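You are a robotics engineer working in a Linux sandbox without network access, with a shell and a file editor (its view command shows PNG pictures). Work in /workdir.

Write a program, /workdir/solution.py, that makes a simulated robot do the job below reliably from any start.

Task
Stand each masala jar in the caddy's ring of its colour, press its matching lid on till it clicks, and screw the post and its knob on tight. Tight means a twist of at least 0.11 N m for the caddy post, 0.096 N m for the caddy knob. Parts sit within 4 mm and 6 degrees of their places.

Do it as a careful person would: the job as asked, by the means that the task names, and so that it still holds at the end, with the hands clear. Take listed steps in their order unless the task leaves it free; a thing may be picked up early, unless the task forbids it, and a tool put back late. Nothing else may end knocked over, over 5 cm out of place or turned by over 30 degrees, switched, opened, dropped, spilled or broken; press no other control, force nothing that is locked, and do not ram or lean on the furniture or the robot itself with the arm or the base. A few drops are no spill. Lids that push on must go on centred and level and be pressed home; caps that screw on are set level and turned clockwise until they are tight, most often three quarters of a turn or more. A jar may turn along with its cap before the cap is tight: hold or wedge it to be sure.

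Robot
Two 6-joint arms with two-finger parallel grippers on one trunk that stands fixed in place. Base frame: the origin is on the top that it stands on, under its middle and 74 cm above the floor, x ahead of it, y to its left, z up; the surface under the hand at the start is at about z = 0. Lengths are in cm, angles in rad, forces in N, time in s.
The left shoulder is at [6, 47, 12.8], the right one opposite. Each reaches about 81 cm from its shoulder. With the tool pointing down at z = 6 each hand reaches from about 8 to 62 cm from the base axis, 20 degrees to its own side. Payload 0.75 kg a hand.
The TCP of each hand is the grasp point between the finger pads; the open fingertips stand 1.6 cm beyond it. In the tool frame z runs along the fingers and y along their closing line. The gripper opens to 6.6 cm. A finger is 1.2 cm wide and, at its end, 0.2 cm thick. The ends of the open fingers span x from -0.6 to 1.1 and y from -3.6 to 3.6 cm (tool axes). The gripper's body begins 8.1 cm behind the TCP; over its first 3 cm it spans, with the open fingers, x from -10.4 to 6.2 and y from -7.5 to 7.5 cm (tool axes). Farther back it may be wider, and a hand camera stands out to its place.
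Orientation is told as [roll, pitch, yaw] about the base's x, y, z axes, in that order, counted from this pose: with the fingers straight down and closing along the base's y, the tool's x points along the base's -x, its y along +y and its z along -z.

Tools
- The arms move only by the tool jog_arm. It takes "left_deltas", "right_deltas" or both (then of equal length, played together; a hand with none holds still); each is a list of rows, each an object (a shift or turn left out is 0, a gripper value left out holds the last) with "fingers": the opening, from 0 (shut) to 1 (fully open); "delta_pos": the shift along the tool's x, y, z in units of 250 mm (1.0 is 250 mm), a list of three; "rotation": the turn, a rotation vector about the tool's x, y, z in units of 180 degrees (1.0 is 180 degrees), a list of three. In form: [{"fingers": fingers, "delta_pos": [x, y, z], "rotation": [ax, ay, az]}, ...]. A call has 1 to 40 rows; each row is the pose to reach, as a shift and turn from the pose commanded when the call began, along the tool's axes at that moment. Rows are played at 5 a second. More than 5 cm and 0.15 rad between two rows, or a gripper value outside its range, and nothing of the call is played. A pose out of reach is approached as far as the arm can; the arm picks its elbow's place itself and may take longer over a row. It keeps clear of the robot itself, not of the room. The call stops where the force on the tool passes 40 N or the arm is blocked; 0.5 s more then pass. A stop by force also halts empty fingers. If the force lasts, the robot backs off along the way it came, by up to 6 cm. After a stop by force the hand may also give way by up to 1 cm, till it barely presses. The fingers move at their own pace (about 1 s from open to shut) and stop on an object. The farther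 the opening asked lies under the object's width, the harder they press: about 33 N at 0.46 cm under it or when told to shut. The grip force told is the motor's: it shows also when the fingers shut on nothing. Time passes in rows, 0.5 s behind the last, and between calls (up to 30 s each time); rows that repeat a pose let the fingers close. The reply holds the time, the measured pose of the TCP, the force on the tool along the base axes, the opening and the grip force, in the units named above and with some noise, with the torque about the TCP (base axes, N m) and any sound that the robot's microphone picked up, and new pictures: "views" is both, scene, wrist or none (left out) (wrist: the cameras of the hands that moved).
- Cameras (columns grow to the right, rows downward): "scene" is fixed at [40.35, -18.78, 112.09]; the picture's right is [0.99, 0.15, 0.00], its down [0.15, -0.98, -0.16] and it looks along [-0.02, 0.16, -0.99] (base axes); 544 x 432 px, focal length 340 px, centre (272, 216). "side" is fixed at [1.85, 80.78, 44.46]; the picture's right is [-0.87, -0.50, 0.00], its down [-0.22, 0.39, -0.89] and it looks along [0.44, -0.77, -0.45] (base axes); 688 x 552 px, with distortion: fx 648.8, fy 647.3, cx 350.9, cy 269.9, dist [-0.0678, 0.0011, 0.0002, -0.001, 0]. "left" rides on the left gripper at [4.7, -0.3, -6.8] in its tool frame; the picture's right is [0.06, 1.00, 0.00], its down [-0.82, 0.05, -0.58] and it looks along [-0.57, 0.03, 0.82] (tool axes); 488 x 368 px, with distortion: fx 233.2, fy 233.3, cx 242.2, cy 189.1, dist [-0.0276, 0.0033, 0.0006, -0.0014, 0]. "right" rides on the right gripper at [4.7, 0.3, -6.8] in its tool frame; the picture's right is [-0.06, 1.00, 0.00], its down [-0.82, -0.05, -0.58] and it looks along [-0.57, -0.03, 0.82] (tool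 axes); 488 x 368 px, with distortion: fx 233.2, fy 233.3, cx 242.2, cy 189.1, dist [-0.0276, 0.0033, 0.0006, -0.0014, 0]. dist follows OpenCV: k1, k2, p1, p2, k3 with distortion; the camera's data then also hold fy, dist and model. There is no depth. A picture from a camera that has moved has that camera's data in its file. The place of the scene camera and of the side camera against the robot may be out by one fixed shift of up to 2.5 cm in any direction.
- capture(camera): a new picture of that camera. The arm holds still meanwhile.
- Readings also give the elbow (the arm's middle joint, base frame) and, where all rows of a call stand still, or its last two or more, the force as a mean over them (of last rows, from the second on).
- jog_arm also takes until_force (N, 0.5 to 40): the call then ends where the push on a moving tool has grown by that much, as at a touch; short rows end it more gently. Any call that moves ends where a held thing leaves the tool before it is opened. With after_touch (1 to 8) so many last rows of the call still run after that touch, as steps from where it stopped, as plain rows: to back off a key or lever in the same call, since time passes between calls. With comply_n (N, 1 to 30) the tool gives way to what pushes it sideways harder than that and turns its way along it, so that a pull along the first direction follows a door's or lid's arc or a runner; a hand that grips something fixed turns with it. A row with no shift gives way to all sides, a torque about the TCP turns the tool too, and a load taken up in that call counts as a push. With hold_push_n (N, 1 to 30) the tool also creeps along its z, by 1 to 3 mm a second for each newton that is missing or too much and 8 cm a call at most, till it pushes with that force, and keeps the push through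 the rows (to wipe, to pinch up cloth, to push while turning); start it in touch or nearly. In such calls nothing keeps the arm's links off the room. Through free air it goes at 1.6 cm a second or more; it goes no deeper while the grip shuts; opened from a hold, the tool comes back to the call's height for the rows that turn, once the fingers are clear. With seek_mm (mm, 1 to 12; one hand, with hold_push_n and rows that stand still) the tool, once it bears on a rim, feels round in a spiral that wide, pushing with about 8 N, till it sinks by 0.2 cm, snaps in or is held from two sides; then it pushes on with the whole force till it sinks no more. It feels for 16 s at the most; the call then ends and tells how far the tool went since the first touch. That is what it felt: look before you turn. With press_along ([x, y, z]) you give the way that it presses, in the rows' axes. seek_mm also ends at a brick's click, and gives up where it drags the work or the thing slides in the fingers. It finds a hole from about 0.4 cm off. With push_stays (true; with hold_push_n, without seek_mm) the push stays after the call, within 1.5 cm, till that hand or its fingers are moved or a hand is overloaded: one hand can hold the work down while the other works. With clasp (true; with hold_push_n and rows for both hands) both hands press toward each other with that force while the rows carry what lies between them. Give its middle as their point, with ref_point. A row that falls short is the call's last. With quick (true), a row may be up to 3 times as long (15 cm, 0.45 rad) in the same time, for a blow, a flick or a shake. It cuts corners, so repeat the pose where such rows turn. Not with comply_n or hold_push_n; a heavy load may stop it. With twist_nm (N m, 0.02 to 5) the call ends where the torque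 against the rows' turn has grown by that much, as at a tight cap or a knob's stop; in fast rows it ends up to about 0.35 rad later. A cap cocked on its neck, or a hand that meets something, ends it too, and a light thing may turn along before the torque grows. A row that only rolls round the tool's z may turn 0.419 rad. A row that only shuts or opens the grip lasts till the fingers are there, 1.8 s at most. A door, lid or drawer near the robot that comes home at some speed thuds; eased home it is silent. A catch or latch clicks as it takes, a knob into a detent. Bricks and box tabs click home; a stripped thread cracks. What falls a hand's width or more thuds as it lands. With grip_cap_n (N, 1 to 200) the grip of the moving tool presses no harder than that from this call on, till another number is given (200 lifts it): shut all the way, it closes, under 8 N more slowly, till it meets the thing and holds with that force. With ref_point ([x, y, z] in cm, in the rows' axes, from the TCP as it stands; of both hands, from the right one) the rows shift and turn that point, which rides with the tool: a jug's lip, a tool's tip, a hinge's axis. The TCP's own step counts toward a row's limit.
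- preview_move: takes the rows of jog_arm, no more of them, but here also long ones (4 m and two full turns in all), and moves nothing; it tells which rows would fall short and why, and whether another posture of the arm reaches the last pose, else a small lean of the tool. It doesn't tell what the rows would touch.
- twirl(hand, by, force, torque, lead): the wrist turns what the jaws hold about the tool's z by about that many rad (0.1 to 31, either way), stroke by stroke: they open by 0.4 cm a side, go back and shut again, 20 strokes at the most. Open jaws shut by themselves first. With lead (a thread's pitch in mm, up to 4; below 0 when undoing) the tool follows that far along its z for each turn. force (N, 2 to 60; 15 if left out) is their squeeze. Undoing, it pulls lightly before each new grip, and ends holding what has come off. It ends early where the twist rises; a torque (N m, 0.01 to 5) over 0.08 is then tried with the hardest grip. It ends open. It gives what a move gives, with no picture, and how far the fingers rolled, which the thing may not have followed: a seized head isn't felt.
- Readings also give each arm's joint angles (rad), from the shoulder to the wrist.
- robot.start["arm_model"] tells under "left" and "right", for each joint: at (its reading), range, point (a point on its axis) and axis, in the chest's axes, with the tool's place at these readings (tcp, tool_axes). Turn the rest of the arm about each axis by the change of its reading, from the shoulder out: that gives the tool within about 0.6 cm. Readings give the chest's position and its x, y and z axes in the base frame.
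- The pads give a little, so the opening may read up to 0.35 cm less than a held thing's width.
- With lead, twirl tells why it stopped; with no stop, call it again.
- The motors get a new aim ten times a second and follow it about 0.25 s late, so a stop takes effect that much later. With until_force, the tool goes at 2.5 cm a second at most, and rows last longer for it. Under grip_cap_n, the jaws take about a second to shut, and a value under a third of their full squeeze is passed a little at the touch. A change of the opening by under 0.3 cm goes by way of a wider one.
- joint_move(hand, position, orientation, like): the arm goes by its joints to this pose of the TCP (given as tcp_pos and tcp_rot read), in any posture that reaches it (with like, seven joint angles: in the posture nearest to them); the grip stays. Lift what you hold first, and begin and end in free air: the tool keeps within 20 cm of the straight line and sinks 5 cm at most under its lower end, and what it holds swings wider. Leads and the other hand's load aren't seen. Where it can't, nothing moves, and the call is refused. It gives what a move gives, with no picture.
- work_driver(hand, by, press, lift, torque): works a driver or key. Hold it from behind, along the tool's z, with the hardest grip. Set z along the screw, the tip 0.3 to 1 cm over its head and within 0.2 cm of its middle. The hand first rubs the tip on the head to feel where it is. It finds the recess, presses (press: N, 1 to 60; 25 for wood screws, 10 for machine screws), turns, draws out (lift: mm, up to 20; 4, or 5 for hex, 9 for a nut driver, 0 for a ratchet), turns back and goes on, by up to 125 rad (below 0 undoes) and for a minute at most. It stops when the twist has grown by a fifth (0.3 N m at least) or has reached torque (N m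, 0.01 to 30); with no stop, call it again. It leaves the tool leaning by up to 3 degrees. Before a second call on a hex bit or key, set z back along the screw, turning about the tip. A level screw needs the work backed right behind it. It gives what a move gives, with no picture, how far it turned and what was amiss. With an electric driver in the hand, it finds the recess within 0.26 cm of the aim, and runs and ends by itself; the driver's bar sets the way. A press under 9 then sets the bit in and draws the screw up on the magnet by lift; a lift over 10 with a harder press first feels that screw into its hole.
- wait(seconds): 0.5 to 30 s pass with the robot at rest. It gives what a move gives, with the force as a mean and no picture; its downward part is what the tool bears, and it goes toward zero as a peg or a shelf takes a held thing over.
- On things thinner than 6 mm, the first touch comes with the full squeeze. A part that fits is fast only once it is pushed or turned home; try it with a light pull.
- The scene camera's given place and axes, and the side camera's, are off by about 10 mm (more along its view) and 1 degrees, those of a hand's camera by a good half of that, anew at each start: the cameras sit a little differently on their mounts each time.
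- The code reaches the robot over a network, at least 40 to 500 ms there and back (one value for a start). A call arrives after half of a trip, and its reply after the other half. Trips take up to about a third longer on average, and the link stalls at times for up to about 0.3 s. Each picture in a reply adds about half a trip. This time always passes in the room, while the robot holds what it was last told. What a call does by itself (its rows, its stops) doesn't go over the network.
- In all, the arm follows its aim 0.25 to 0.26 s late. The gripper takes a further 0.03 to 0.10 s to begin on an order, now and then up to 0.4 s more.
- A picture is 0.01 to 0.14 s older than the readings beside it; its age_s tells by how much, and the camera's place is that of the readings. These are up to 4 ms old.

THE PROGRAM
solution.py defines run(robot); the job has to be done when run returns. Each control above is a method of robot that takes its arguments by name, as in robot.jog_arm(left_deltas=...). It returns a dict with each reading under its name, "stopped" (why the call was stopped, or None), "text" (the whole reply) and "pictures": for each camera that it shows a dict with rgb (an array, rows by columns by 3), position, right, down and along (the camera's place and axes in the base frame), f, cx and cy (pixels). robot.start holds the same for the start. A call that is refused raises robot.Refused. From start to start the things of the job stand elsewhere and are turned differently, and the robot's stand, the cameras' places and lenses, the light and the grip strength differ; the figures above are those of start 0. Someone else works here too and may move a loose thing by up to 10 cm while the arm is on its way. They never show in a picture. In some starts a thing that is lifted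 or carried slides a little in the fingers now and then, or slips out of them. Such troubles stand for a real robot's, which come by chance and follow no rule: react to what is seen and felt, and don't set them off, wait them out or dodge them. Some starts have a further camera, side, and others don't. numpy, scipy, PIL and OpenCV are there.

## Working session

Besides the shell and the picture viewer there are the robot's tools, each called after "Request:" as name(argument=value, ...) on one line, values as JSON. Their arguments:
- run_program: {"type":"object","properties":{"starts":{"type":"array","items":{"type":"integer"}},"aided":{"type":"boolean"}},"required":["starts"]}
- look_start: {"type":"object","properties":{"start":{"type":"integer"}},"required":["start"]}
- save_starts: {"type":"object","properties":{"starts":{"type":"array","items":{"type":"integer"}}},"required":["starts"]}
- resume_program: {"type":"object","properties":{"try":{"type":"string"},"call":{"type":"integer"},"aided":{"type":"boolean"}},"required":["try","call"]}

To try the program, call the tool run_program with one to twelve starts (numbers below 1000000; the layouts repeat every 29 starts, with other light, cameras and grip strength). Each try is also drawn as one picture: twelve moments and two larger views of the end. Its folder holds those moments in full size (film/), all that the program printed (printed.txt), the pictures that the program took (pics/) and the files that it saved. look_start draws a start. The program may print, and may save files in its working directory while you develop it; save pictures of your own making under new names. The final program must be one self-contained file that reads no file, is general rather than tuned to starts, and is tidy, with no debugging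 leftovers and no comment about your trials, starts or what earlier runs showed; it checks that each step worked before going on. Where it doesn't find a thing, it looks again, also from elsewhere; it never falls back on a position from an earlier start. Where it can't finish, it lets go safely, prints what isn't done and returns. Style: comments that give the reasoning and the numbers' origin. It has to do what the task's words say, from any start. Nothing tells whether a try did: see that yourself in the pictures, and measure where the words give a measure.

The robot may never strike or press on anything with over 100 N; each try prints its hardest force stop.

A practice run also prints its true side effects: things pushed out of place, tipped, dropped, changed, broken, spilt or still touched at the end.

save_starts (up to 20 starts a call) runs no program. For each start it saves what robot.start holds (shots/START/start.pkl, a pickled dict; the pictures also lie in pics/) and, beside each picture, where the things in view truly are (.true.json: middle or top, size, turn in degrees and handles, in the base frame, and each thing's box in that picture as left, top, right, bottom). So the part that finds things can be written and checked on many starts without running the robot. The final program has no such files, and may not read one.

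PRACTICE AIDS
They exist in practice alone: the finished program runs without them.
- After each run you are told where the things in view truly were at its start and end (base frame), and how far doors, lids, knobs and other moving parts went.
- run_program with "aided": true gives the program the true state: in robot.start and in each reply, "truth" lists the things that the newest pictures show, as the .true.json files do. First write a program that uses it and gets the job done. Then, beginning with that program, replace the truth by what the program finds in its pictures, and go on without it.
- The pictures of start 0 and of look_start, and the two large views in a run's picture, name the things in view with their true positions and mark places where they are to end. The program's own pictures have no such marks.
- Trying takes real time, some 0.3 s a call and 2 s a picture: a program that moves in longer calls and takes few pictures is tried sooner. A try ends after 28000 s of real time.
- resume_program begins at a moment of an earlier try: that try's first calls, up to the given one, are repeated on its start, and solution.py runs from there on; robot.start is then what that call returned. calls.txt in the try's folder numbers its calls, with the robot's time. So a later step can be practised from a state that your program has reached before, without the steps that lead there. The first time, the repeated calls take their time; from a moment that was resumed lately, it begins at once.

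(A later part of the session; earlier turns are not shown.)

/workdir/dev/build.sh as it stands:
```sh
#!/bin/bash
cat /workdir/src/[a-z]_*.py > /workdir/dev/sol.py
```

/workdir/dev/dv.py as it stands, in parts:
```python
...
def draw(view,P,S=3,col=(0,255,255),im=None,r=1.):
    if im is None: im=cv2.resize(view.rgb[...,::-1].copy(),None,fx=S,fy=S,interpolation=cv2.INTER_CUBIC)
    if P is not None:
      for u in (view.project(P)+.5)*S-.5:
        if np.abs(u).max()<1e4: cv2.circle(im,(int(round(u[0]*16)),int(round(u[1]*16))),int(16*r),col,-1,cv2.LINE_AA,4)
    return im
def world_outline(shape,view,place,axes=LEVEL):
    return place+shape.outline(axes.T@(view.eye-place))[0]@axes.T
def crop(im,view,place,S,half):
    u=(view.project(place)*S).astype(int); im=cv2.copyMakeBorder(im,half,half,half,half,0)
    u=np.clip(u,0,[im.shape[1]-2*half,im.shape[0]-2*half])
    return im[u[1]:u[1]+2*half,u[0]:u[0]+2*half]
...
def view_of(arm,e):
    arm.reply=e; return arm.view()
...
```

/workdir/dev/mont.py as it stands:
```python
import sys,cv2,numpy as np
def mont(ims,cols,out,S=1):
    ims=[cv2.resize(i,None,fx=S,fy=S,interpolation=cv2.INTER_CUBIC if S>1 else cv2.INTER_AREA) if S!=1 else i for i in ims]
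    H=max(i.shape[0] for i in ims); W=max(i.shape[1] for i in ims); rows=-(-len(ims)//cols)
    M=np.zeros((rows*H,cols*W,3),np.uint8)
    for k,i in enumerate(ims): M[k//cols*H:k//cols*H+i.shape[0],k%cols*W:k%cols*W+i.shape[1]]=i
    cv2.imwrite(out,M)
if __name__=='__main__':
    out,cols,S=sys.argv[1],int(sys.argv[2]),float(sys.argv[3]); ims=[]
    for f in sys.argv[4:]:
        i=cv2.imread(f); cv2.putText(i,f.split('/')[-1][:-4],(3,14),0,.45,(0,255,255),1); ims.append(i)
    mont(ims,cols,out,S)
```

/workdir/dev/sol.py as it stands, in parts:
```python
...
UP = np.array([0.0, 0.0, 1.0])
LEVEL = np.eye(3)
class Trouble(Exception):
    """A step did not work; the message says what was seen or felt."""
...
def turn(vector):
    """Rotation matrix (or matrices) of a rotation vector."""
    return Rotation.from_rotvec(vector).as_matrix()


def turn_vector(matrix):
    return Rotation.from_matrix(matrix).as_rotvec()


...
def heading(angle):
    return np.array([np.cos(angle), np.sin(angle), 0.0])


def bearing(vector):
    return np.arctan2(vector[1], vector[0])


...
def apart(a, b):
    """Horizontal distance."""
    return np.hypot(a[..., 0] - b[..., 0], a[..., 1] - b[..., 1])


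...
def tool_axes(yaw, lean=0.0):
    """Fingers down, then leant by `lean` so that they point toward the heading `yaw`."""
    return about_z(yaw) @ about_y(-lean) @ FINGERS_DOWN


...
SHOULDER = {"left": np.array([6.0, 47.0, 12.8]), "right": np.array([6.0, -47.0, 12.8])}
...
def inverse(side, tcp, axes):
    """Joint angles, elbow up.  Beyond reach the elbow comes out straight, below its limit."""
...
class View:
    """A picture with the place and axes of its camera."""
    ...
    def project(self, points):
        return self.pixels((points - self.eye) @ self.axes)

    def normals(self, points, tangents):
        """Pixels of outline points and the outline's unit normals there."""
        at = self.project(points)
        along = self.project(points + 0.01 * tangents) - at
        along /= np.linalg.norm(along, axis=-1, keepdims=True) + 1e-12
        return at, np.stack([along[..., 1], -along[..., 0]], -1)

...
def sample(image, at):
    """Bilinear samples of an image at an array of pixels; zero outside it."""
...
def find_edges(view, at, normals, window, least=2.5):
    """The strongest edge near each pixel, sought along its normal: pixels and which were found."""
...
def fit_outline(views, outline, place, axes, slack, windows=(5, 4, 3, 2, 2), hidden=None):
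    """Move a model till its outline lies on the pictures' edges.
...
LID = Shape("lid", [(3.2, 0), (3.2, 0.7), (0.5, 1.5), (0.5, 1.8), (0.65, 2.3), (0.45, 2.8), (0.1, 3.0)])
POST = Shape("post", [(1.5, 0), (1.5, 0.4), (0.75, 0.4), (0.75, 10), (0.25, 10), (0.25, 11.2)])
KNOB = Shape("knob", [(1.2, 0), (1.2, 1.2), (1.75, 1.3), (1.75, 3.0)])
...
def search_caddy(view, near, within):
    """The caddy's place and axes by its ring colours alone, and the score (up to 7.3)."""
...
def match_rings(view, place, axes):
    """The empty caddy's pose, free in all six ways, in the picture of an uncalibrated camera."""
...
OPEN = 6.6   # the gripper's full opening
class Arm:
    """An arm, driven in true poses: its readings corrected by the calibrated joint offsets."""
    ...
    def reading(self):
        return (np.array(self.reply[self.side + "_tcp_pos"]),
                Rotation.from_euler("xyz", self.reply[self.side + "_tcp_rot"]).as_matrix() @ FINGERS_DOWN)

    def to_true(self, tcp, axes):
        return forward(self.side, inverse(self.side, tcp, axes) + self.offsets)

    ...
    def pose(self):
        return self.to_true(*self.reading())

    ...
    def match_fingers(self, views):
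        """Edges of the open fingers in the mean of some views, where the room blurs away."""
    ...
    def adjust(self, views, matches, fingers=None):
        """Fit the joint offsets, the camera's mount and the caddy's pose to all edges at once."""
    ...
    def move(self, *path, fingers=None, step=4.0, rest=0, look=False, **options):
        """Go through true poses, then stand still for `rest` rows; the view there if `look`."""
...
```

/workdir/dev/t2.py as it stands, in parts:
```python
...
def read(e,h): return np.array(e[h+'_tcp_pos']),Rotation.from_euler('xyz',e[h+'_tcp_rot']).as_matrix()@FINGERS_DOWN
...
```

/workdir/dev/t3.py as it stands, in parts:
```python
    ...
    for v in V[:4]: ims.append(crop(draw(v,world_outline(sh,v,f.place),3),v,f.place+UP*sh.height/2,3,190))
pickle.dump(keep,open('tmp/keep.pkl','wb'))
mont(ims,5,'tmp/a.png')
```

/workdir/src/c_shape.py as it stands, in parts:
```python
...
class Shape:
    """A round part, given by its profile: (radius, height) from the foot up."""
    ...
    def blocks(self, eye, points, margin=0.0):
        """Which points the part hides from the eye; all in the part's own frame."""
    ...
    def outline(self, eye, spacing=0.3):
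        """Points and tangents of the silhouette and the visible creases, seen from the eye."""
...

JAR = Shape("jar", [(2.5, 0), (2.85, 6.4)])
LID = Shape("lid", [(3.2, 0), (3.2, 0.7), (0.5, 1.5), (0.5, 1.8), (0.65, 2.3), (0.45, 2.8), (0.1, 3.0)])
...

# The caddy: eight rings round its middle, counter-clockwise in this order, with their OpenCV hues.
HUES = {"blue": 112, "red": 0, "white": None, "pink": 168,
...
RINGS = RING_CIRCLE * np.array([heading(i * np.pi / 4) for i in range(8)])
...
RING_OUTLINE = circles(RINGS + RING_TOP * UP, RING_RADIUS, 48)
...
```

```bash
cd /workdir; cat >> src/d_arm.py <<'E'
    def settle(self, tcp, axes, within=(0.1, 0.1, 0.3), tries=4):
        """The soft joints rest some millimetres off: aim beyond the pose by what is missing."""
        for _ in range(tries):
            miss = tcp - self.pose[0]
            if (np.abs(miss) <= within).all():
                break
            self.move((self.to_true(*self.aim)[0] + 0.8 * np.clip(miss, -1, 1), axes))
        return tcp - self.pose[0]

    def park(self):
        self.move((self.shoulder * [1, 1, 0] + [27, 0, 23], tool_axes(0)))

    def calibrate(self, place, axes):
        """Look at the empty caddy with the wrist turned and leant several ways, and adjust."""
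        self.caddy = (place, axes)
        yaw, distance = bearing(place - self.shoulder), apart(place, self.shoulder)
        views, matches = [], []
        # Distance short of the caddy, shift to the left, height, turn and lean of the tool.
        for back, aside, height, twist, lean in [(10, 0, 17, 0, 0), (9, -4, 16, 1, 0), (9, 4, 16, -1, 0),
                                                 (16, 0, 15, 0, 0.5), (20, 0, 27, 0, 0.2)]:
            tcp = (self.shoulder * [1, 1, 0] + np.clip(distance - back, 36, 51) * heading(yaw)
                   + aside * heading(yaw + np.pi / 2) + height * UP)
            view = self.move((tcp, tool_axes(yaw + twist, lean)), look=True)
            fit = match_rings(view, *self.caddy)
            if fit.support > 0.6 and fit.count > 120:
                views.append(view)
                matches.append(fit.matches[0])
                self.adjust(views, matches)
        if len(views) < 4:
            raise Trouble(f"the {self.side} camera did not find the caddy's rings")
        fingers = self.match_fingers(views)
        error = self.adjust(views, matches, fingers)
        if fingers[1].support < 0.7 or error > 0.8:
            raise Trouble(f"the {self.side} arm's calibration does not fit its pictures")
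        return error

E
dev/build.sh
cat > dev/harness.py <<'E'
import sys,os,pickle,time,copy
sys.path.insert(0,'/workdir/dev')
import numpy as np, sol
np.set_printoptions(precision=2,suppress=True,linewidth=200)
class Rec:
    """robot proxy: counts and logs the calls"""
    def __init__(s,robot,n=0):
        s._r=robot; s.start=robot.start; s.Refused=robot.Refused; s.n=n; s.tag=''; s.f=open('log.pkl','wb'); s.tx=open('replies.txt','w'); s.dump('start',{},robot.start); s.truth=robot.start.get('truth')
    def dump(s,name,kw,r):
        e=dict(r); e.update(call=name,kw=kw,tag=s.tag,n=s.n); pickle.dump(e,s.f); s.f.flush()
        k={a:(len(b) if a.endswith('deltas') else b) for a,b in kw.items()}
        h='left' if 'left_deltas' in kw or kw.get('hand')=='left' else 'right'
        extra=[l for l in r['text'].split('\n') if not l.startswith(('left_','right_','chest','t:','left joints','right joints'))] if name!='start' else []
        s.tx.write('%d t=%s %s %s %s | %s %s F%s T%s w%s g%s | %s\n'%(s.n,r.get('t'),s.tag,name,k,r.get(h+'_tcp_pos'),r.get(h+'_tcp_rot'),r.get(h+'_force'),r.get(h+'_ft_torque'),r.get(h+'_width'),r.get(h+'_grip_force'),' / '.join(extra))); s.tx.flush()
    def __getattr__(s,name):
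        if name.startswith('__'): raise AttributeError(name)
        f=getattr(s._r,name)
        def call(**kw):
            s.n+=1; r=f(**kw); s.dump(name,kw,r); s.truth=r.get('truth') or s.truth; return r
        return call
    def __reduce__(s): return (str,('robot',))
def checkpoint(rec,state,name=''):
    pickle.dump(state,open('state_%d.pkl'%rec.n,'wb')); print('checkpoint',rec.n,name,flush=True)
def restore(robot,run,n):
    return Rec(robot,n),pickle.load(open('/workdir/runs/%s/state_%d.pkl'%(run,n),'rb'))
def load(run):
    f=open('/workdir/runs/%s/log.pkl'%run,'rb'); out=[]
    while True:
        try: out.append(pickle.load(f))
        except Exception: return out
E
cat > solution.py <<'E'
import sys; sys.path.insert(0,'/workdir/dev')
from harness import *
from sol import *
def run(robot):
    rec=Rec(robot); arms={h:Arm(rec,h) for h in SHOULDER}; L,R=arms['left'],arms['right']
    sc,place,axes=max((search_caddy(View(rec.start['pictures'][k]),np.array([36,0,0.]),27) for k in ('left','right','scene')),key=lambda s:s[0])
    R.park(); rec.tag='cal'
    for a in (L,R):
        print(a.calibrate(place,axes),np.degrees(a.offsets),a.mount[0],a.caddy[0]); place,axes=a.caddy
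        if a is L:
            rec.tag='hub'; y=bearing(place-a.shoulder)
            for back,z,lean in ((3,9,.2),(8,7,.3)):
                a.move((place-back*heading(y)+z*UP,tool_axes(y,lean)),look=True)
            a.move((a.pose[0]+12*UP,a.pose[1]))
        rec.tag='park'; a.park(); rec.tag='cal'
    checkpoint(rec,arms)
    def looks(a,tag,t,specs):
        rec.tag=tag; t=np.array(t,float)
        for y,back,z,lean in specs:
            p=t*[1,1,0]-back*heading(y); A=tool_axes(y,lean)
            a.move((a.pose[0]*[1,1,0]+19*UP,a.pose[1]),(p+19*UP,A),(p+z*UP,A),look=True)
        a.move((a.pose[0]*[1,1,0]+19*UP,a.pose[1])); a.park()
    looks(L,'lid',[17,21,0],[(-1.3,0,8,0),(-2.6,8,4.5,.4),(-2.6,5,4.5,.45)])
    looks(L,'post',[36.1,37.3,0],[(-.3,2,17,0),(.5,9,9,.45),(.9,8,12,.5)])
    looks(R,'knob',[48.5,-33.6,0],[(.3,0,9,0),(.3,8,5,.4),(.3,5,5,.45)])
    checkpoint(rec,arms)
E
```

```text
(no output)
```

Request:
run_program(starts=[0], aided=true)

```text
start 0: the program ran to its end; ended at 91 s after 31 calls; force stops 0; side effects: none; picture: runs/006_start0/film.png
truly, at the start (base frame, cm): spice caddy middle [38.1, 3.8, 1.5], turned -89.0 degrees; masala jar middle [37.1, -17.5, 3.6], turned -90.0 degrees; masala jar middle [46.9, 33.1, 3.6], turned -50.0 degrees; masala jar middle [17.2, 32.2, 3.2], turned -63.0 degrees; masala jar middle [63.5, -38.9, 3.2], turned 54.0 degrees; masala jar middle [65.6, 31.8, 3.2], turned -177.0 degrees; masala jar middle [48.5, -49.0, 3.2], turned 138.0 degrees; masala jar middle [28.9, 37.7, 3.6], turned -28.0 degrees; masala jar middle [44.9, -25.5, 3.6], turned 73.0 degrees; masala jar lid middle [17.0, 21.0, 1.5], turned 1.0 degrees; masala jar lid middle [32.1, -36.3, 1.9], turned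 77.0 degrees; masala jar lid middle [19.7, -45.5, 1.5], turned 85.0 degrees; masala jar lid middle [49.0, 45.1, 1.9], turned 18.0 degrees; masala jar lid middle [17.6, -27.6, 1.5], turned -98.0 degrees; masala jar lid middle [40.4, 45.7, 1.9], turned 92.0 degrees; masala jar lid middle [36.1, -25.6, 1.9], turned -10.0 degrees
truly, at the end (base frame, cm): spice caddy middle [38.1, 3.8, 1.5], turned -89.0 degrees; masala jar middle [37.1, -17.5, 3.6], turned -90.0 degrees; masala jar middle [46.9, 33.1, 3.6], turned -50.0 degrees; masala jar middle [17.2, 32.2, 3.2], turned -63.0 degrees; masala jar middle [63.5, -38.9, 3.2], turned 54.0 degrees; masala jar middle [65.6, 31.8, 3.2], turned -177.0 degrees; masala jar middle [48.5, -49.0, 3.2], turned 138.0 degrees; masala jar middle [28.9, 37.7, 3.6], turned -28.0 degrees; masala jar middle [44.9, -25.5, 3.6], turned 73.0 degrees; masala jar lid middle [17.0, 21.0, 1.5], turned 1.0 degrees; masala jar lid middle [32.1, -36.3, 1.9], turned 77.0 degrees; masala jar lid middle [19.7, -45.5, 1.5], turned 85.0 degrees; masala jar lid middle [49.0, 45.1, 1.9], turned 18.0 degrees; masala jar lid middle [17.6, -27.6, 1.5], turned -98.0 degrees; masala jar lid middle [40.4, 45.7, 1.9], turned 92.0 degrees; masala jar lid middle [36.1, -25.6, 1.9], turned -10.0 degrees
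0.39589672761832834 [ 0.   -0.34  0.5   1.89  1.83 -2.18] [ 4.59  0.   -7.81] [37.79  4.43 -0.02]
0.32597595326137974 [-0.   -0.19  0.87 -3.84 -1.47 -5.87] [ 4.62  0.3  -6.93] [39.26  2.85 -0.03]
checkpoint 16 
checkpoint 31
```

```bash
cd /workdir; cat > dev/t4.py <<'E'
from dv import *
from harness import load
log=load('006_start0'); arms=pickle.load(open('runs/006_start0/state_31.pkl','rb'))
K=pickle.load(open('tmp/keep.pkl','rb'))
HUB=Shape('hub',[(1.6,.8),(1.4,1.6),(.25,1.6),(.25,3)])
T={('left','lid'):(LID,[16.6,21.4,0]),('left','post'):(POST,[35.3,37.6,.4]),('right','knob'):(KNOB,[48.4,-34.4,.4]),('left','hub'):(HUB,arms['left'].caddy[0])}
ims=[]
for (h,tag),(sh,p) in T.items():
    V=[view_of(arms[h],e) for e in log if e['tag']==tag and h in (e.get('pictures') or {})]; p=np.array(p,float)
    f=fit_outline(V,sh.outline,p,LEVEL,[1,1,.01,0,0,0] if tag!='hub' else [0]*6,(8,6,5,4,3,2,2)); print(h,tag,f.place,f.support)
    for v in V[-2:]:
        # back-project on the upright plane through the axis
        d=f.place-v.eye; u=heading(bearing(d)+np.pi/2); S=90 if tag!='post' else 70; W=3.6 if tag!='post' else 2
        X,Z=np.meshgrid(np.arange(-W,W,1/S),np.arange((4.2 if tag!='post' else 12.6),-.8,-1/S))
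        im=sample(np.ascontiguousarray(v.rgb[...,::-1]),v.project(f.place+X[...,None]*u+Z[...,None]*UP)); im=(255*(im/255.)**.6).astype(np.uint8)
        for z in np.arange(0,13,1.):
            y=int((Z[0,0]-z)*S); cv2.line(im,(0,y),(14,y),(0,255,255)); cv2.putText(im,'%d'%z,(16,y+4),0,.4,(0,255,255))
        for x in range(-3,4): cv2.line(im,(int((x+W)*S),0),(int((x+W)*S),12),(0,255,255))
        print('  elev',np.degrees(np.arctan2(-d[2]-sh.height/2,np.hypot(*d[:2]))),np.linalg.norm(d)); ims.append(im)
mont([ims[i] for i in (0,1,4,5,6,7)],2,'tmp/a.png'); mont(ims[2:4],2,'tmp/b.png')
E
python3 dev/t4.py
```

```text
left lid [16.53 21.35 -0.03] 0.6723549488054608
  elev 29.227198137325278 18.738045550115682
  elev 33.377566744258516 16.216736792153736
left post [35.47 37.26  0.41] 0.4555256064690027
  elev 28.26402044108772 21.155659885708
  elev 36.392859493315626 22.97167165457136
right knob [ 48.45 -34.45   0.38] 0.35858585858585856
  elev 28.56051729949863 17.40535163022661
  elev 32.913480913021 15.228001087634732
left hub [37.79  4.43 -0.02] 0.27350427350427353
  elev 57.529900765191606 18.379676082450167
  elev 37.878351263130355 19.12654667825906
```

View /workdir/tmp/a.png

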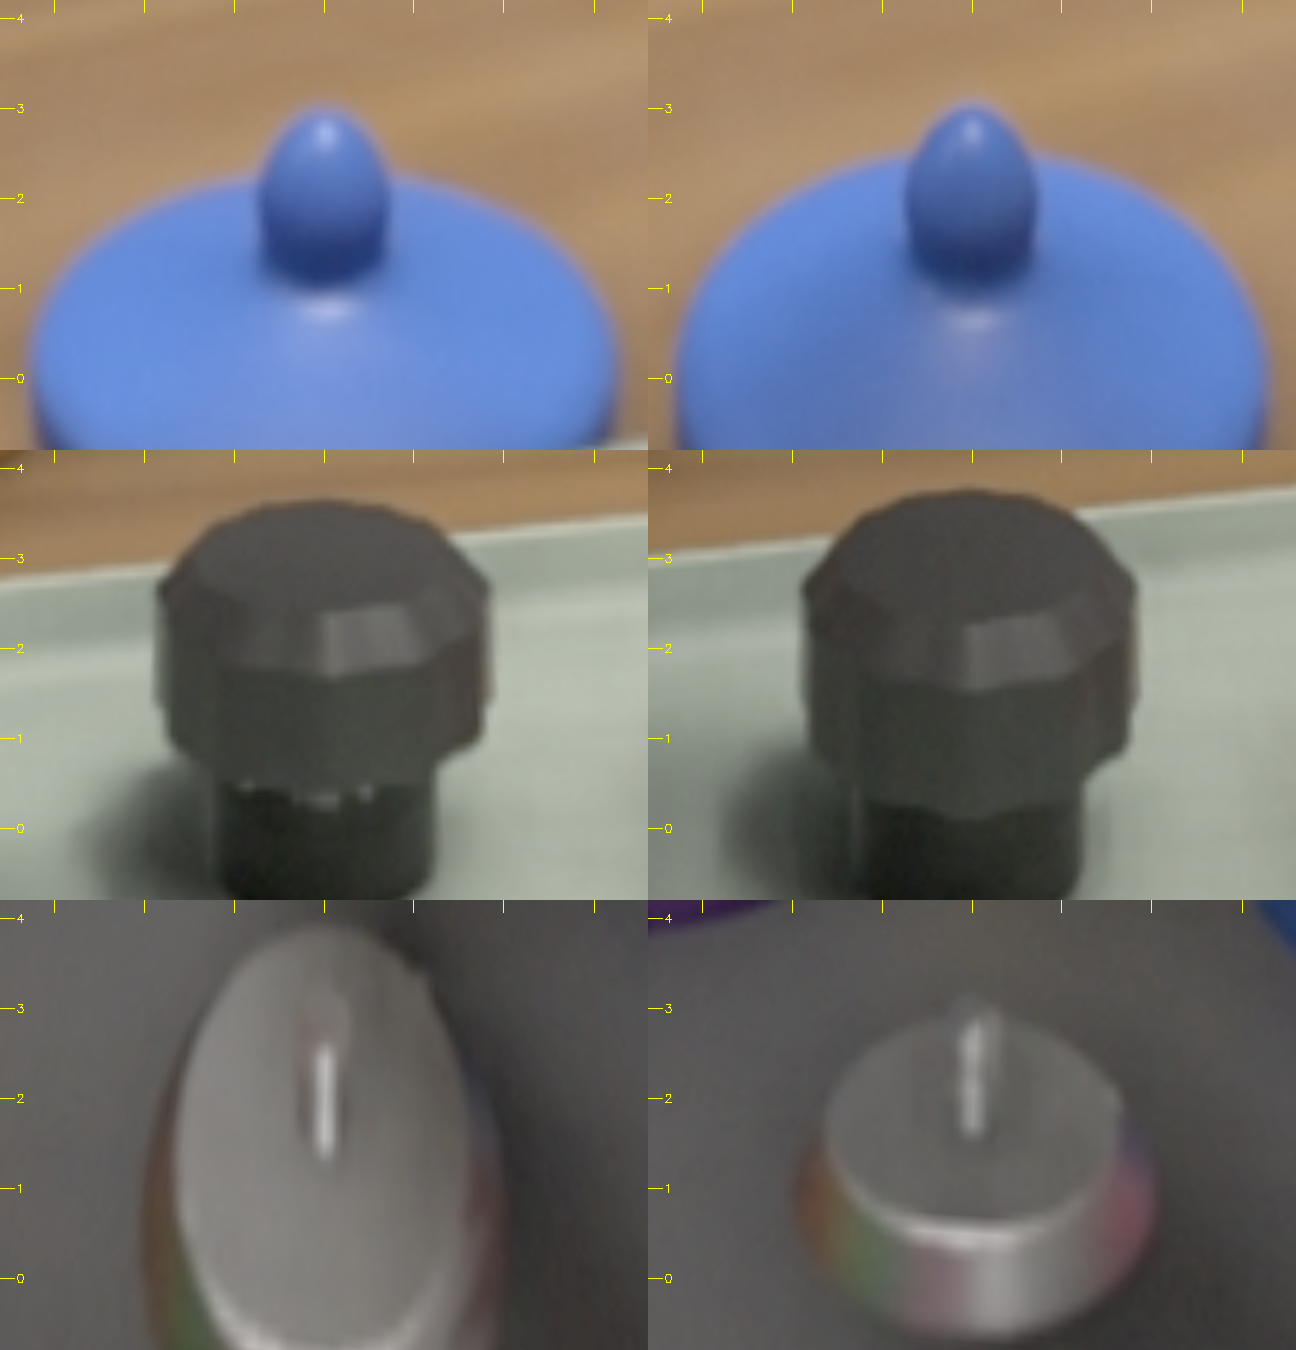

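View /workdir/tmp/b.png

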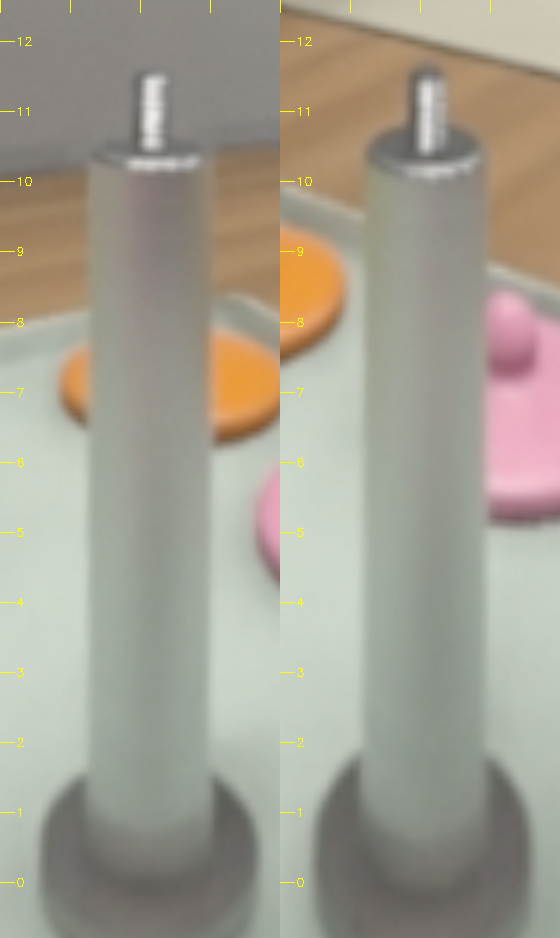

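```bash
cd /workdir; cat > dev/t5.py <<'E'
from dv import *
from harness import load
log=load('006_start0'); arms=pickle.load(open('runs/006_start0/state_31.pkl','rb'))
K=pickle.load(open('tmp/keep.pkl','rb'))
def V6(h,tag): return [view_of(arms[h],e) for e in log if e['tag']==tag and h in (e.get('pictures') or {})]
def fitshape(name,prof,groups,creases=(),fix=()):
    prof=np.array(prof,float); p0=prof.copy(); n=len(prof)
    for it,w in enumerate((4,3,3,2,2,2)):
        sh=Shape(name,prof,creases); obs=[]; sup=[]
        for g in groups:
            f=fit_outline(g[0],sh.outline,g[1],LEVEL,[1,1,.2,0,0,0] if name!='hub' else [0]*6,(8,6,4,3,2)); g[1]=f.place; sup.append(f.support)
            for v in g[0]:
                P,T=sh.outline(v.eye-f.place); at,nn=v.normals(P+f.place,T); e,ok=find_edges(v,at,nn,w); P,e,nn=P[ok],e[ok],nn[ok]
                s=np.linspace(0,n-1,(n-1)*40+1); pr=np.c_[np.interp(s,np.arange(n),prof[:,0]),np.interp(s,np.arange(n),prof[:,1])]
                rz=np.c_[np.hypot(P[:,0],P[:,1]),P[:,2]]; si=s[np.linalg.norm(rz[:,None]-pr,axis=2).argmin(1)]
                obs.append((v,len(sup)-1,P,e,nn,np.maximum(0,1-abs(si[:,None]-np.arange(n))),P*[1,1,0]/rz[:,:1]))
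        sd=np.full((n,2),.1)
        for i in fix: sd[i]=1e-4
        def res(x):
            d=x[:2*n].reshape(n,2); return np.concatenate([((v.project(groups[k][1]+x[2*n+3*k:2*n+3*k+3]+P+(B@d[:,0])[:,None]*U+(B@d[:,1])[:,None]*UP)-e)*nn).sum(1) for v,k,P,e,nn,B,U in obs]+[((prof+d-p0)/sd).ravel()*.5,x[2*n:]*(1 if name!='hub' else 300)])
        r=least_squares(res,np.zeros(2*n+3*len(groups)),loss='soft_l1',f_scale=.4); prof=prof+r.x[:2*n].reshape(n,2); prof[:,1]=np.maximum.accumulate(prof[:,1])
    print(name,prof.round(2).tolist(),np.round(sup,2),[g[1].round(2).tolist() for g in groups])
    return [crop(draw(v,world_outline(sh,v,g[1]),4),v,g[1]+UP*sh.height/2,4,190) for g in groups for v in g[0]]
ims=[]
ims+=fitshape('lid',[(3.2,0),(3.2,.4),(2.2,.95),(.65,1.4),(.72,2.0),(.62,2.45),(.4,2.8),(.1,3.0)],[[V6('left','lid')+K['left','lid'][0],np.array([16.55,21.35,0])],[K['right','lid'][0],K['right','lid'][1]]],fix=[(0,1),(0,0),(7,1),(7,0)])[:4]
ims+=fitshape('post',[(1.5,0),(1.5,.3),(.88,.7),(.88,10.4),(.27,10.41),(.27,11.6)],[[V6('left','post')+K['left','post'][0],np.array([35.5,37.3,.4])]],creases=(3,),fix=[(0,1)])[:7]
ims+=fitshape('knob',[(1.22,0),(1.22,1.3),(1.8,1.31),(1.8,2.6),(1.45,3)],[[V6('right','knob')+K['right','knob'][0],np.array([48.45,-34.45,.4])]],fix=[(0,1)])[:4]
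ims+=fitshape('jar',[(2.5,0),(2.75,6.1),(2.85,6.2),(2.85,6.4)],[[K['left','jar'][0],K['left','jar'][1]],[K['right','jar'][0],K['right','jar'][1]]],fix=[(0,1),(3,1)])[:3]
ims+=fitshape('hub',[(2,.8),(1.65,1.7),(.28,1.71),(.28,3)],[[V6('left','hub')+V6('left','cal'),arms['left'].caddy[0]]],creases=(1,))[:2]
mont(ims,5,'tmp/a.png')
E
python3 dev/t5.py
```

```text
lid [[3.2, -0.0], [3.2, 0.5], [2.66, 1.01], [0.73, 1.4], [0.77, 2.05], [0.62, 2.36], [0.31, 2.88], [0.1, 3.0]] [0.61 0.75] [[16.56, 21.39, 0.01], [36.54, -26.56, 0.4]]
post [[1.54, 0.0], [1.59, 0.46], [0.9, 0.7], [0.87, 10.33], [0.27, 10.41], [0.28, 11.35]] [0.85] [[35.45, 37.39, 0.43]]
knob [[1.31, -0.0], [1.21, 1.3], [1.84, 1.67], [1.86, 2.86], [1.56, 3.2]] [0.67] [[48.49, -34.47, 0.2]]
jar [[2.53, 0.0], [2.86, 6.1], [2.89, 6.1], [2.72, 6.4]] [0.91 0.7 ] [[46.15, 33.7, 0.54], [63.61, -40.29, -0.17]]
hub [[1.93, 1.09], [1.62, 1.73], [0.03, 1.73], [0.29, 2.75]] [0.8] [[37.79, 4.43, -0.02]]
```

View /workdir/tmp/a.png

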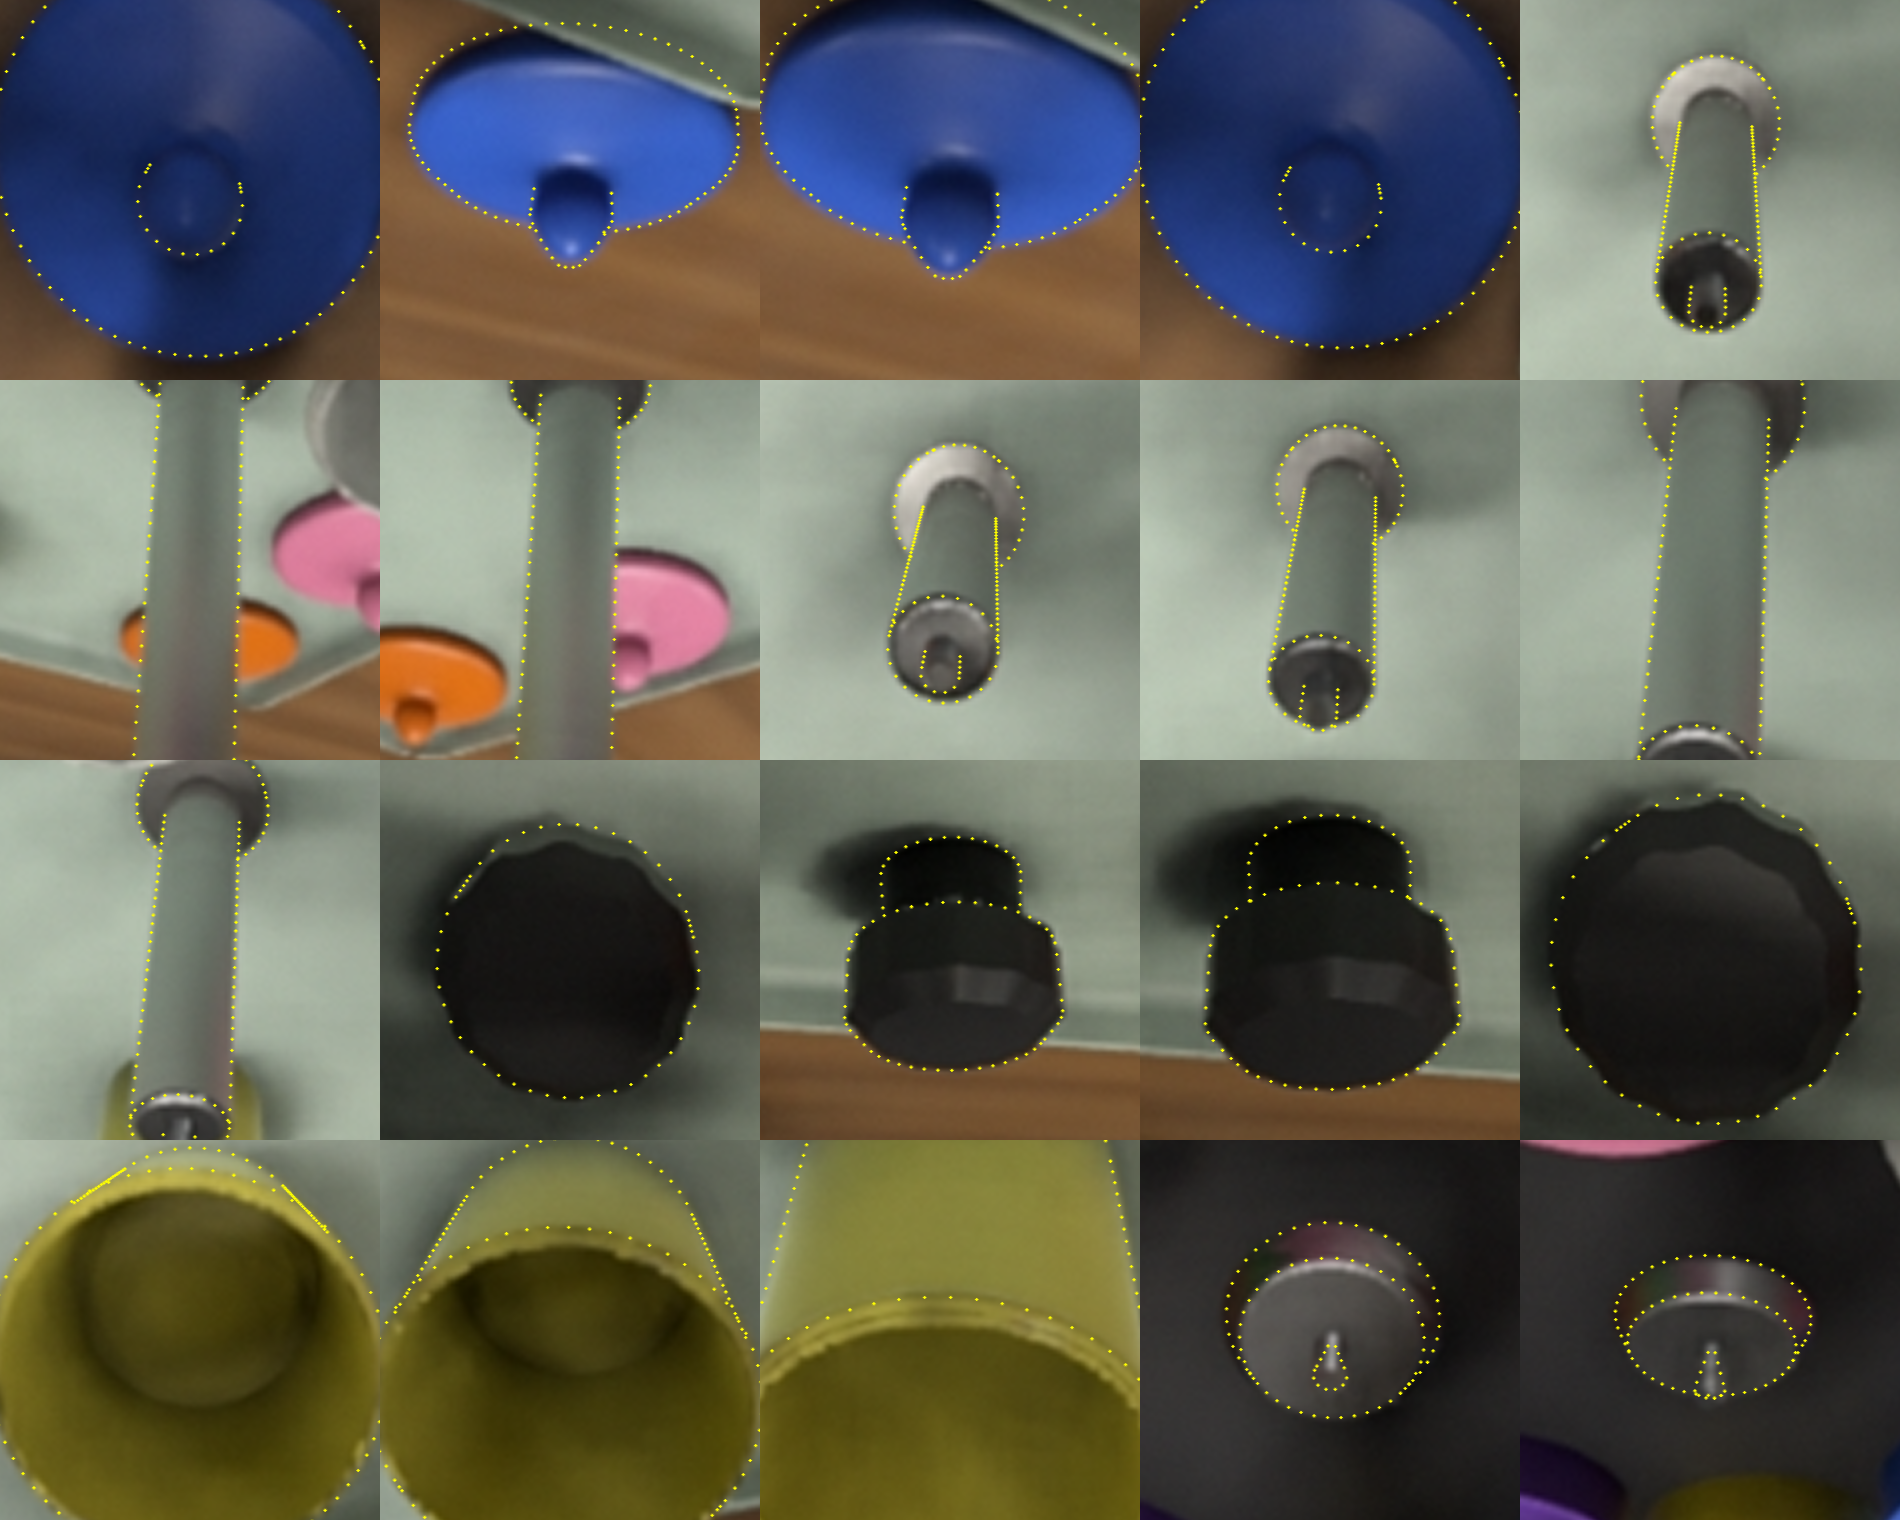

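```bash
cd /workdir; python3 - <<'E'
import re
s=open('src/c_shape.py').read()
a=s.index('JAR = Shape'); b=s.index('# The caddy:')
s=s[:a]+'''# Profiles fitted to close pictures from several sides.
JAR = Shape("jar", [(2.53, 0), (2.87, 6.2), (2.8, 6.4)])
LID = Shape("lid", [(3.2, 0), (3.2, 0.52), (2.7, 0.98), (0.72, 1.4), (0.75, 2.0), (0.62, 2.4),
                    (0.33, 2.87), (0.1, 3.0)])
POST = Shape("post", [(1.55, 0), (1.55, 0.42), (0.88, 0.7), (0.88, 10.38), (0.28, 10.4), (0.28, 11.4)],
             creases=(3,))
KNOB = Shape("knob", [(1.22, 0), (1.22, 1.3), (1.84, 1.45), (1.85, 2.65), (1.55, 3.0)])

'''+s[b:]
open('src/c_shape.py','w').write(s)
E
dev/build.sh
cat > dev/exp.py <<'E'
from harness import *
from sol import *
from dv import draw,world_outline,crop
def deg(A): return np.degrees(turn_vector(A))
def show(rec,v,sh,f,name):
    cv2.imwrite('%03d_%s.jpg'%(rec.n,name),draw(v,world_outline(sh,v,f.place,f.axes),2))
def truth(rec,name,p):
    c=[t for t in rec.truth if t['name'].endswith(name)]
    if not c: return None
    t=min(c,key=lambda t:apart(np.array(t['centre']),p)); return t['centre'],t['tilt'],t['foot_top_z'],t['yaw']
def high(a,z=20):
    p,A=a.pose
    for dz in np.arange(z-p[2],-1,-.5):
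        if inverse(a.side,p+dz*UP,A)[2]>.45: break
    return (p+dz*UP,A)
def pick(rec,a,sh,p,yaw,lean,G,h,width,cap=200):
    A=tool_axes(yaw,lean); p=np.array(p,float); rec.tag='pick'
    tcp=lambda p: p+h*UP-A@G
    hover=tcp(p)+(sh.height-h+3)*UP
    v=a.move(high(a),(hover*[1,1,0]+max(17,hover[2])*UP,A),(hover,A),look=True,fingers=OPEN)
    f=fit_outline([v],sh.outline,p,LEVEL,[1,1,.3,0,0,0],(20,16,12,10,8,6,5,4,3,2,2)); show(rec,v,sh,f,'pick'); p=f.place; print('found',p,'sup %.2f'%f.support,f.spread[:3])
    a.move((tcp(p)+(sh.height-h+1)*UP,A),fingers=width); print(' above',a.settle(tcp(p)+(sh.height-h+1)*UP,A,(.12,.12,.6)))
    a.move((a.to_true(*a.aim)[0]-(sh.height-h+1)*UP,A),step=1); print(' down',tcp(p)-a.pose[0],a.settle(tcp(p),A,(.12,.12,.2)))
    a.move(fingers=0,grip_cap_n=cap); t,B=a.pose; print(' closed',tcp(p)-t,a.opening,a.reply[a.side+'_grip_force'])
    rel=B.T@(p-t),B.T
    v=a.move((t+3*UP,A),step=1.5,look=True); return inhand(rec,a,sh,v,rel)
def inhand(rec,a,sh,v,rel):
    f=fit_outline([v],sh.outline,v.tcp+v.tool@rel[0],v.tool@rel[1],[.3,.3,.3,.1,.1,0],(12,10,8,6,5,4,3,2,2)); show(rec,v,sh,f,'held')
    new=v.tool.T@(f.place-v.tcp),v.tool.T@f.axes
    print(' held shift',new[0]-rel[0],'tilt',deg(f.axes)[:2],'sup %.2f'%f.support,f.spread,'w',a.opening,truth(rec,sh.name,f.place),f.place)
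    return new
def tool_for(rel,p,A):
    # tool pose near axes A that stands the part upright at p
    up=A@rel[1][:,2]; A=turn(np.cross(up,UP))@A
    return p-A@rel[0],A
E
cat > solution.py <<'E'
import sys; sys.path.insert(0,'/workdir/dev')
from exp import *
def run(robot):
    rec,arms=restore(robot,'006_start0',31); L,R=arms['left'],arms['right']; L.robot=R.robot=rec
    G=np.array([.25,0,1.2])
    a=L; rel=pick(rec,a,JAR,[46.2,33.7,.4],-.33,.45,G,4.9,OPEN)
    ring=a.caddy[0]+a.caddy[1]@RINGS[7]; rec.tag='place'
    t,A=tool_for(rel,ring+3.8*UP,tool_axes(bearing(ring-a.shoulder),.45))
    v=a.move(high(a,18),(t-5*heading(bearing(ring-a.shoulder))+8*UP,A),(t,A),look=True); rel=inhand(rec,a,JAR,v,rel)
    f=fit_outline([v],lambda e:RING_OUTLINE,*a.caddy,[1,1,.3,0,0,.05],hidden=lambda e,P:JAR.blocks(rel[1].T@(v.tool.T@(e-v.tcp)-rel[0]),((P-v.tcp)@v.tool-rel[0])@rel[1],.2)); print('caddy',f.place-a.caddy[0],f.support,f.count)
    ring=f.place+f.axes@RINGS[7]; t,A=tool_for(rel,ring+3.4*UP,A); print(' over',a.settle(t,A))
    checkpoint(rec,(arms,rel,ring))
    a.move((a.to_true(*a.aim)[0]-4.5*UP,A),step=.3,until_force=6); p,B=a.pose; print(' foot',p+B@rel[0]-ring,a.reply['stopped'],a.reply['left_force'])
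    a.move(fingers=OPEN); v=a.move((a.pose[0]+6*UP,A),step=2,look=True)
    f=fit_outline([v],JAR.outline,ring+UP,LEVEL,[.3,.3,.3,.03,.03,0]); show(rec,v,JAR,f,'placed'); print('placed',f.place-ring,deg(f.axes),f.support,truth(rec,'jar',ring),truth(rec,'caddy',ring))
    a.move(high(a)); a.park()
    a=R; ring=a.caddy[0]+a.caddy[1]@RINGS[7]; A=tool_axes(bearing(ring-a.shoulder),.3)
    v=a.move((ring+13*UP-2*heading(bearing(ring-a.shoulder)),A),look=True)
    f=fit_outline([v],JAR.outline,ring+UP,LEVEL,[.3,.3,.3,0,0,0]); show(rec,v,JAR,f,'placedR'); print('placed R',f.place-ring,f.support); jar=f.place
    checkpoint(rec,(arms,jar))
    rel=pick(rec,a,LID,[32.5,-37.2,.4],.35,.3,G,2.0,3.2)
    t,A=tool_for(rel,jar+7.4*UP,A); rec.tag='lid'
    v=a.move(high(a,15),(t+3*UP,A),(t,A),look=True); rel=inhand(rec,a,LID,v,rel)
    t,A=tool_for(rel,jar+7.0*UP,A); print(' over',a.settle(t,A))
    checkpoint(rec,(arms,rel,jar))
    a.move((a.to_true(*a.aim)[0]-3*UP,A),step=.3,until_force=5); p,B=a.pose; print(' lid',p+B@rel[0]-jar,a.reply['stopped'],a.reply['right_force'])
    for F in (6,12,18,24):
        a.move(rest=6,hold_push_n=F,press_along=(A.T@-UP).tolist()); a.aim=a.reading(); p,B=a.pose; print(' press',F,p+B@rel[0]-jar,a.reply['right_force'],a.reply['text'][-200:] if 0 else '')
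    a.move(fingers=3.2); v=a.move((a.pose[0]+5*UP,A),step=2,look=True,fingers=OPEN)
    f=fit_outline([v],LID.outline,jar+5.8*UP,LEVEL,[.3,.3,.3,.05,.05,0]); show(rec,v,LID,f,'lidon'); print('lid on',f.place-jar,deg(f.axes),f.support,truth(rec,'lid',jar),truth(rec,'jar',jar),truth(rec,'caddy',ring))
    a.move(high(a)); a.park(); checkpoint(rec,arms)
E
```

```text
(no output)
```

Request:
resume_program(try="006_start0", call=31, aided=true)

```text
start 0: the program crashed; ended at 88 s after 0 calls; force stops 0; side effects: none; picture: runs/007_start0/film.png
truly, at the start (base frame, cm): spice caddy middle [38.1, 3.8, 1.5], turned -89.0 degrees; masala jar middle [37.1, -17.5, 3.6], turned -90.0 degrees; masala jar middle [46.9, 33.1, 3.6], turned -50.0 degrees; masala jar middle [17.2, 32.2, 3.2], turned -63.0 degrees; masala jar middle [63.5, -38.9, 3.2], turned 54.0 degrees; masala jar middle [65.6, 31.8, 3.2], turned -177.0 degrees; masala jar middle [48.5, -49.0, 3.2], turned 138.0 degrees; masala jar middle [28.9, 37.7, 3.6], turned -28.0 degrees; masala jar middle [44.9, -25.5, 3.6], turned 73.0 degrees; masala jar lid middle [17.0, 21.0, 1.5], turned 1.0 degrees; masala jar lid middle [32.1, -36.3, 1.9], turned 77.0 degrees; masala jar lid middle [19.7, -45.5, 1.5], turned 85.0 degrees; masala jar lid middle [49.0, 45.1, 1.9], turned 18.0 degrees; masala jar lid middle [17.6, -27.6, 1.5], turned -98.0 degrees; masala jar lid middle [40.4, 45.7, 1.9], turned 92.0 degrees; masala jar lid middle [36.1, -25.6, 1.9], turned -10.0 degrees
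truly, at the end (base frame, cm): spice caddy middle [38.1, 3.8, 1.5], turned -89.0 degrees; masala jar middle [37.1, -17.5, 3.6], turned -90.0 degrees; masala jar middle [46.9, 33.1, 3.6], turned -50.0 degrees; masala jar middle [17.2, 32.2, 3.2], turned -63.0 degrees; masala jar middle [63.5, -38.9, 3.2], turned 54.0 degrees; masala jar middle [65.6, 31.8, 3.2], turned -177.0 degrees; masala jar middle [48.5, -49.0, 3.2], turned 138.0 degrees; masala jar middle [28.9, 37.7, 3.6], turned -28.0 degrees; masala jar middle [44.9, -25.5, 3.6], turned 73.0 degrees; masala jar lid middle [17.0, 21.0, 1.5], turned 1.0 degrees; masala jar lid middle [32.1, -36.3, 1.9], turned 77.0 degrees; masala jar lid middle [19.7, -45.5, 1.5], turned 85.0 degrees; masala jar lid middle [49.0, 45.1, 1.9], turned 18.0 degrees; masala jar lid middle [17.6, -27.6, 1.5], turned -98.0 degrees; masala jar lid middle [40.4, 45.7, 1.9], turned 92.0 degrees; masala jar lid middle [36.1, -25.6, 1.9], turned -10.0 degrees
Traceback (most recent call last):
  File "solution.py", line 6, in run
    a=L; rel=pick(rec,a,JAR,[46.2,33.7,.4],-.33,.45,G,4.9,OPEN)
             ~~~~^^^^^^^^^^^^^^^^^^^^^^^^^^^^^^^^^^^^^^^^^^^^^^
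  File "/workdir/dev/exp.py", line 20, in pick
    v=a.move(high(a),(hover*[1,1,0]+max(17,hover[2])*UP,A),(hover,A),look=True,fingers=OPEN)
             ~~~~^^^
  File "/workdir/dev/exp.py", line 15, in high
    return (p+dz*UP,A)
              ^^
UnboundLocalError: cannot access local variable 'dz' where it is not associated with a value
```

```bash
cd /workdir; sed -i 's/for dz in np.arange(z-p\[2\],-1,-.5):/for dz in np.arange(max(z-p[2],0),-1,-.5):/' dev/exp.py
```

```text
(no output)
```

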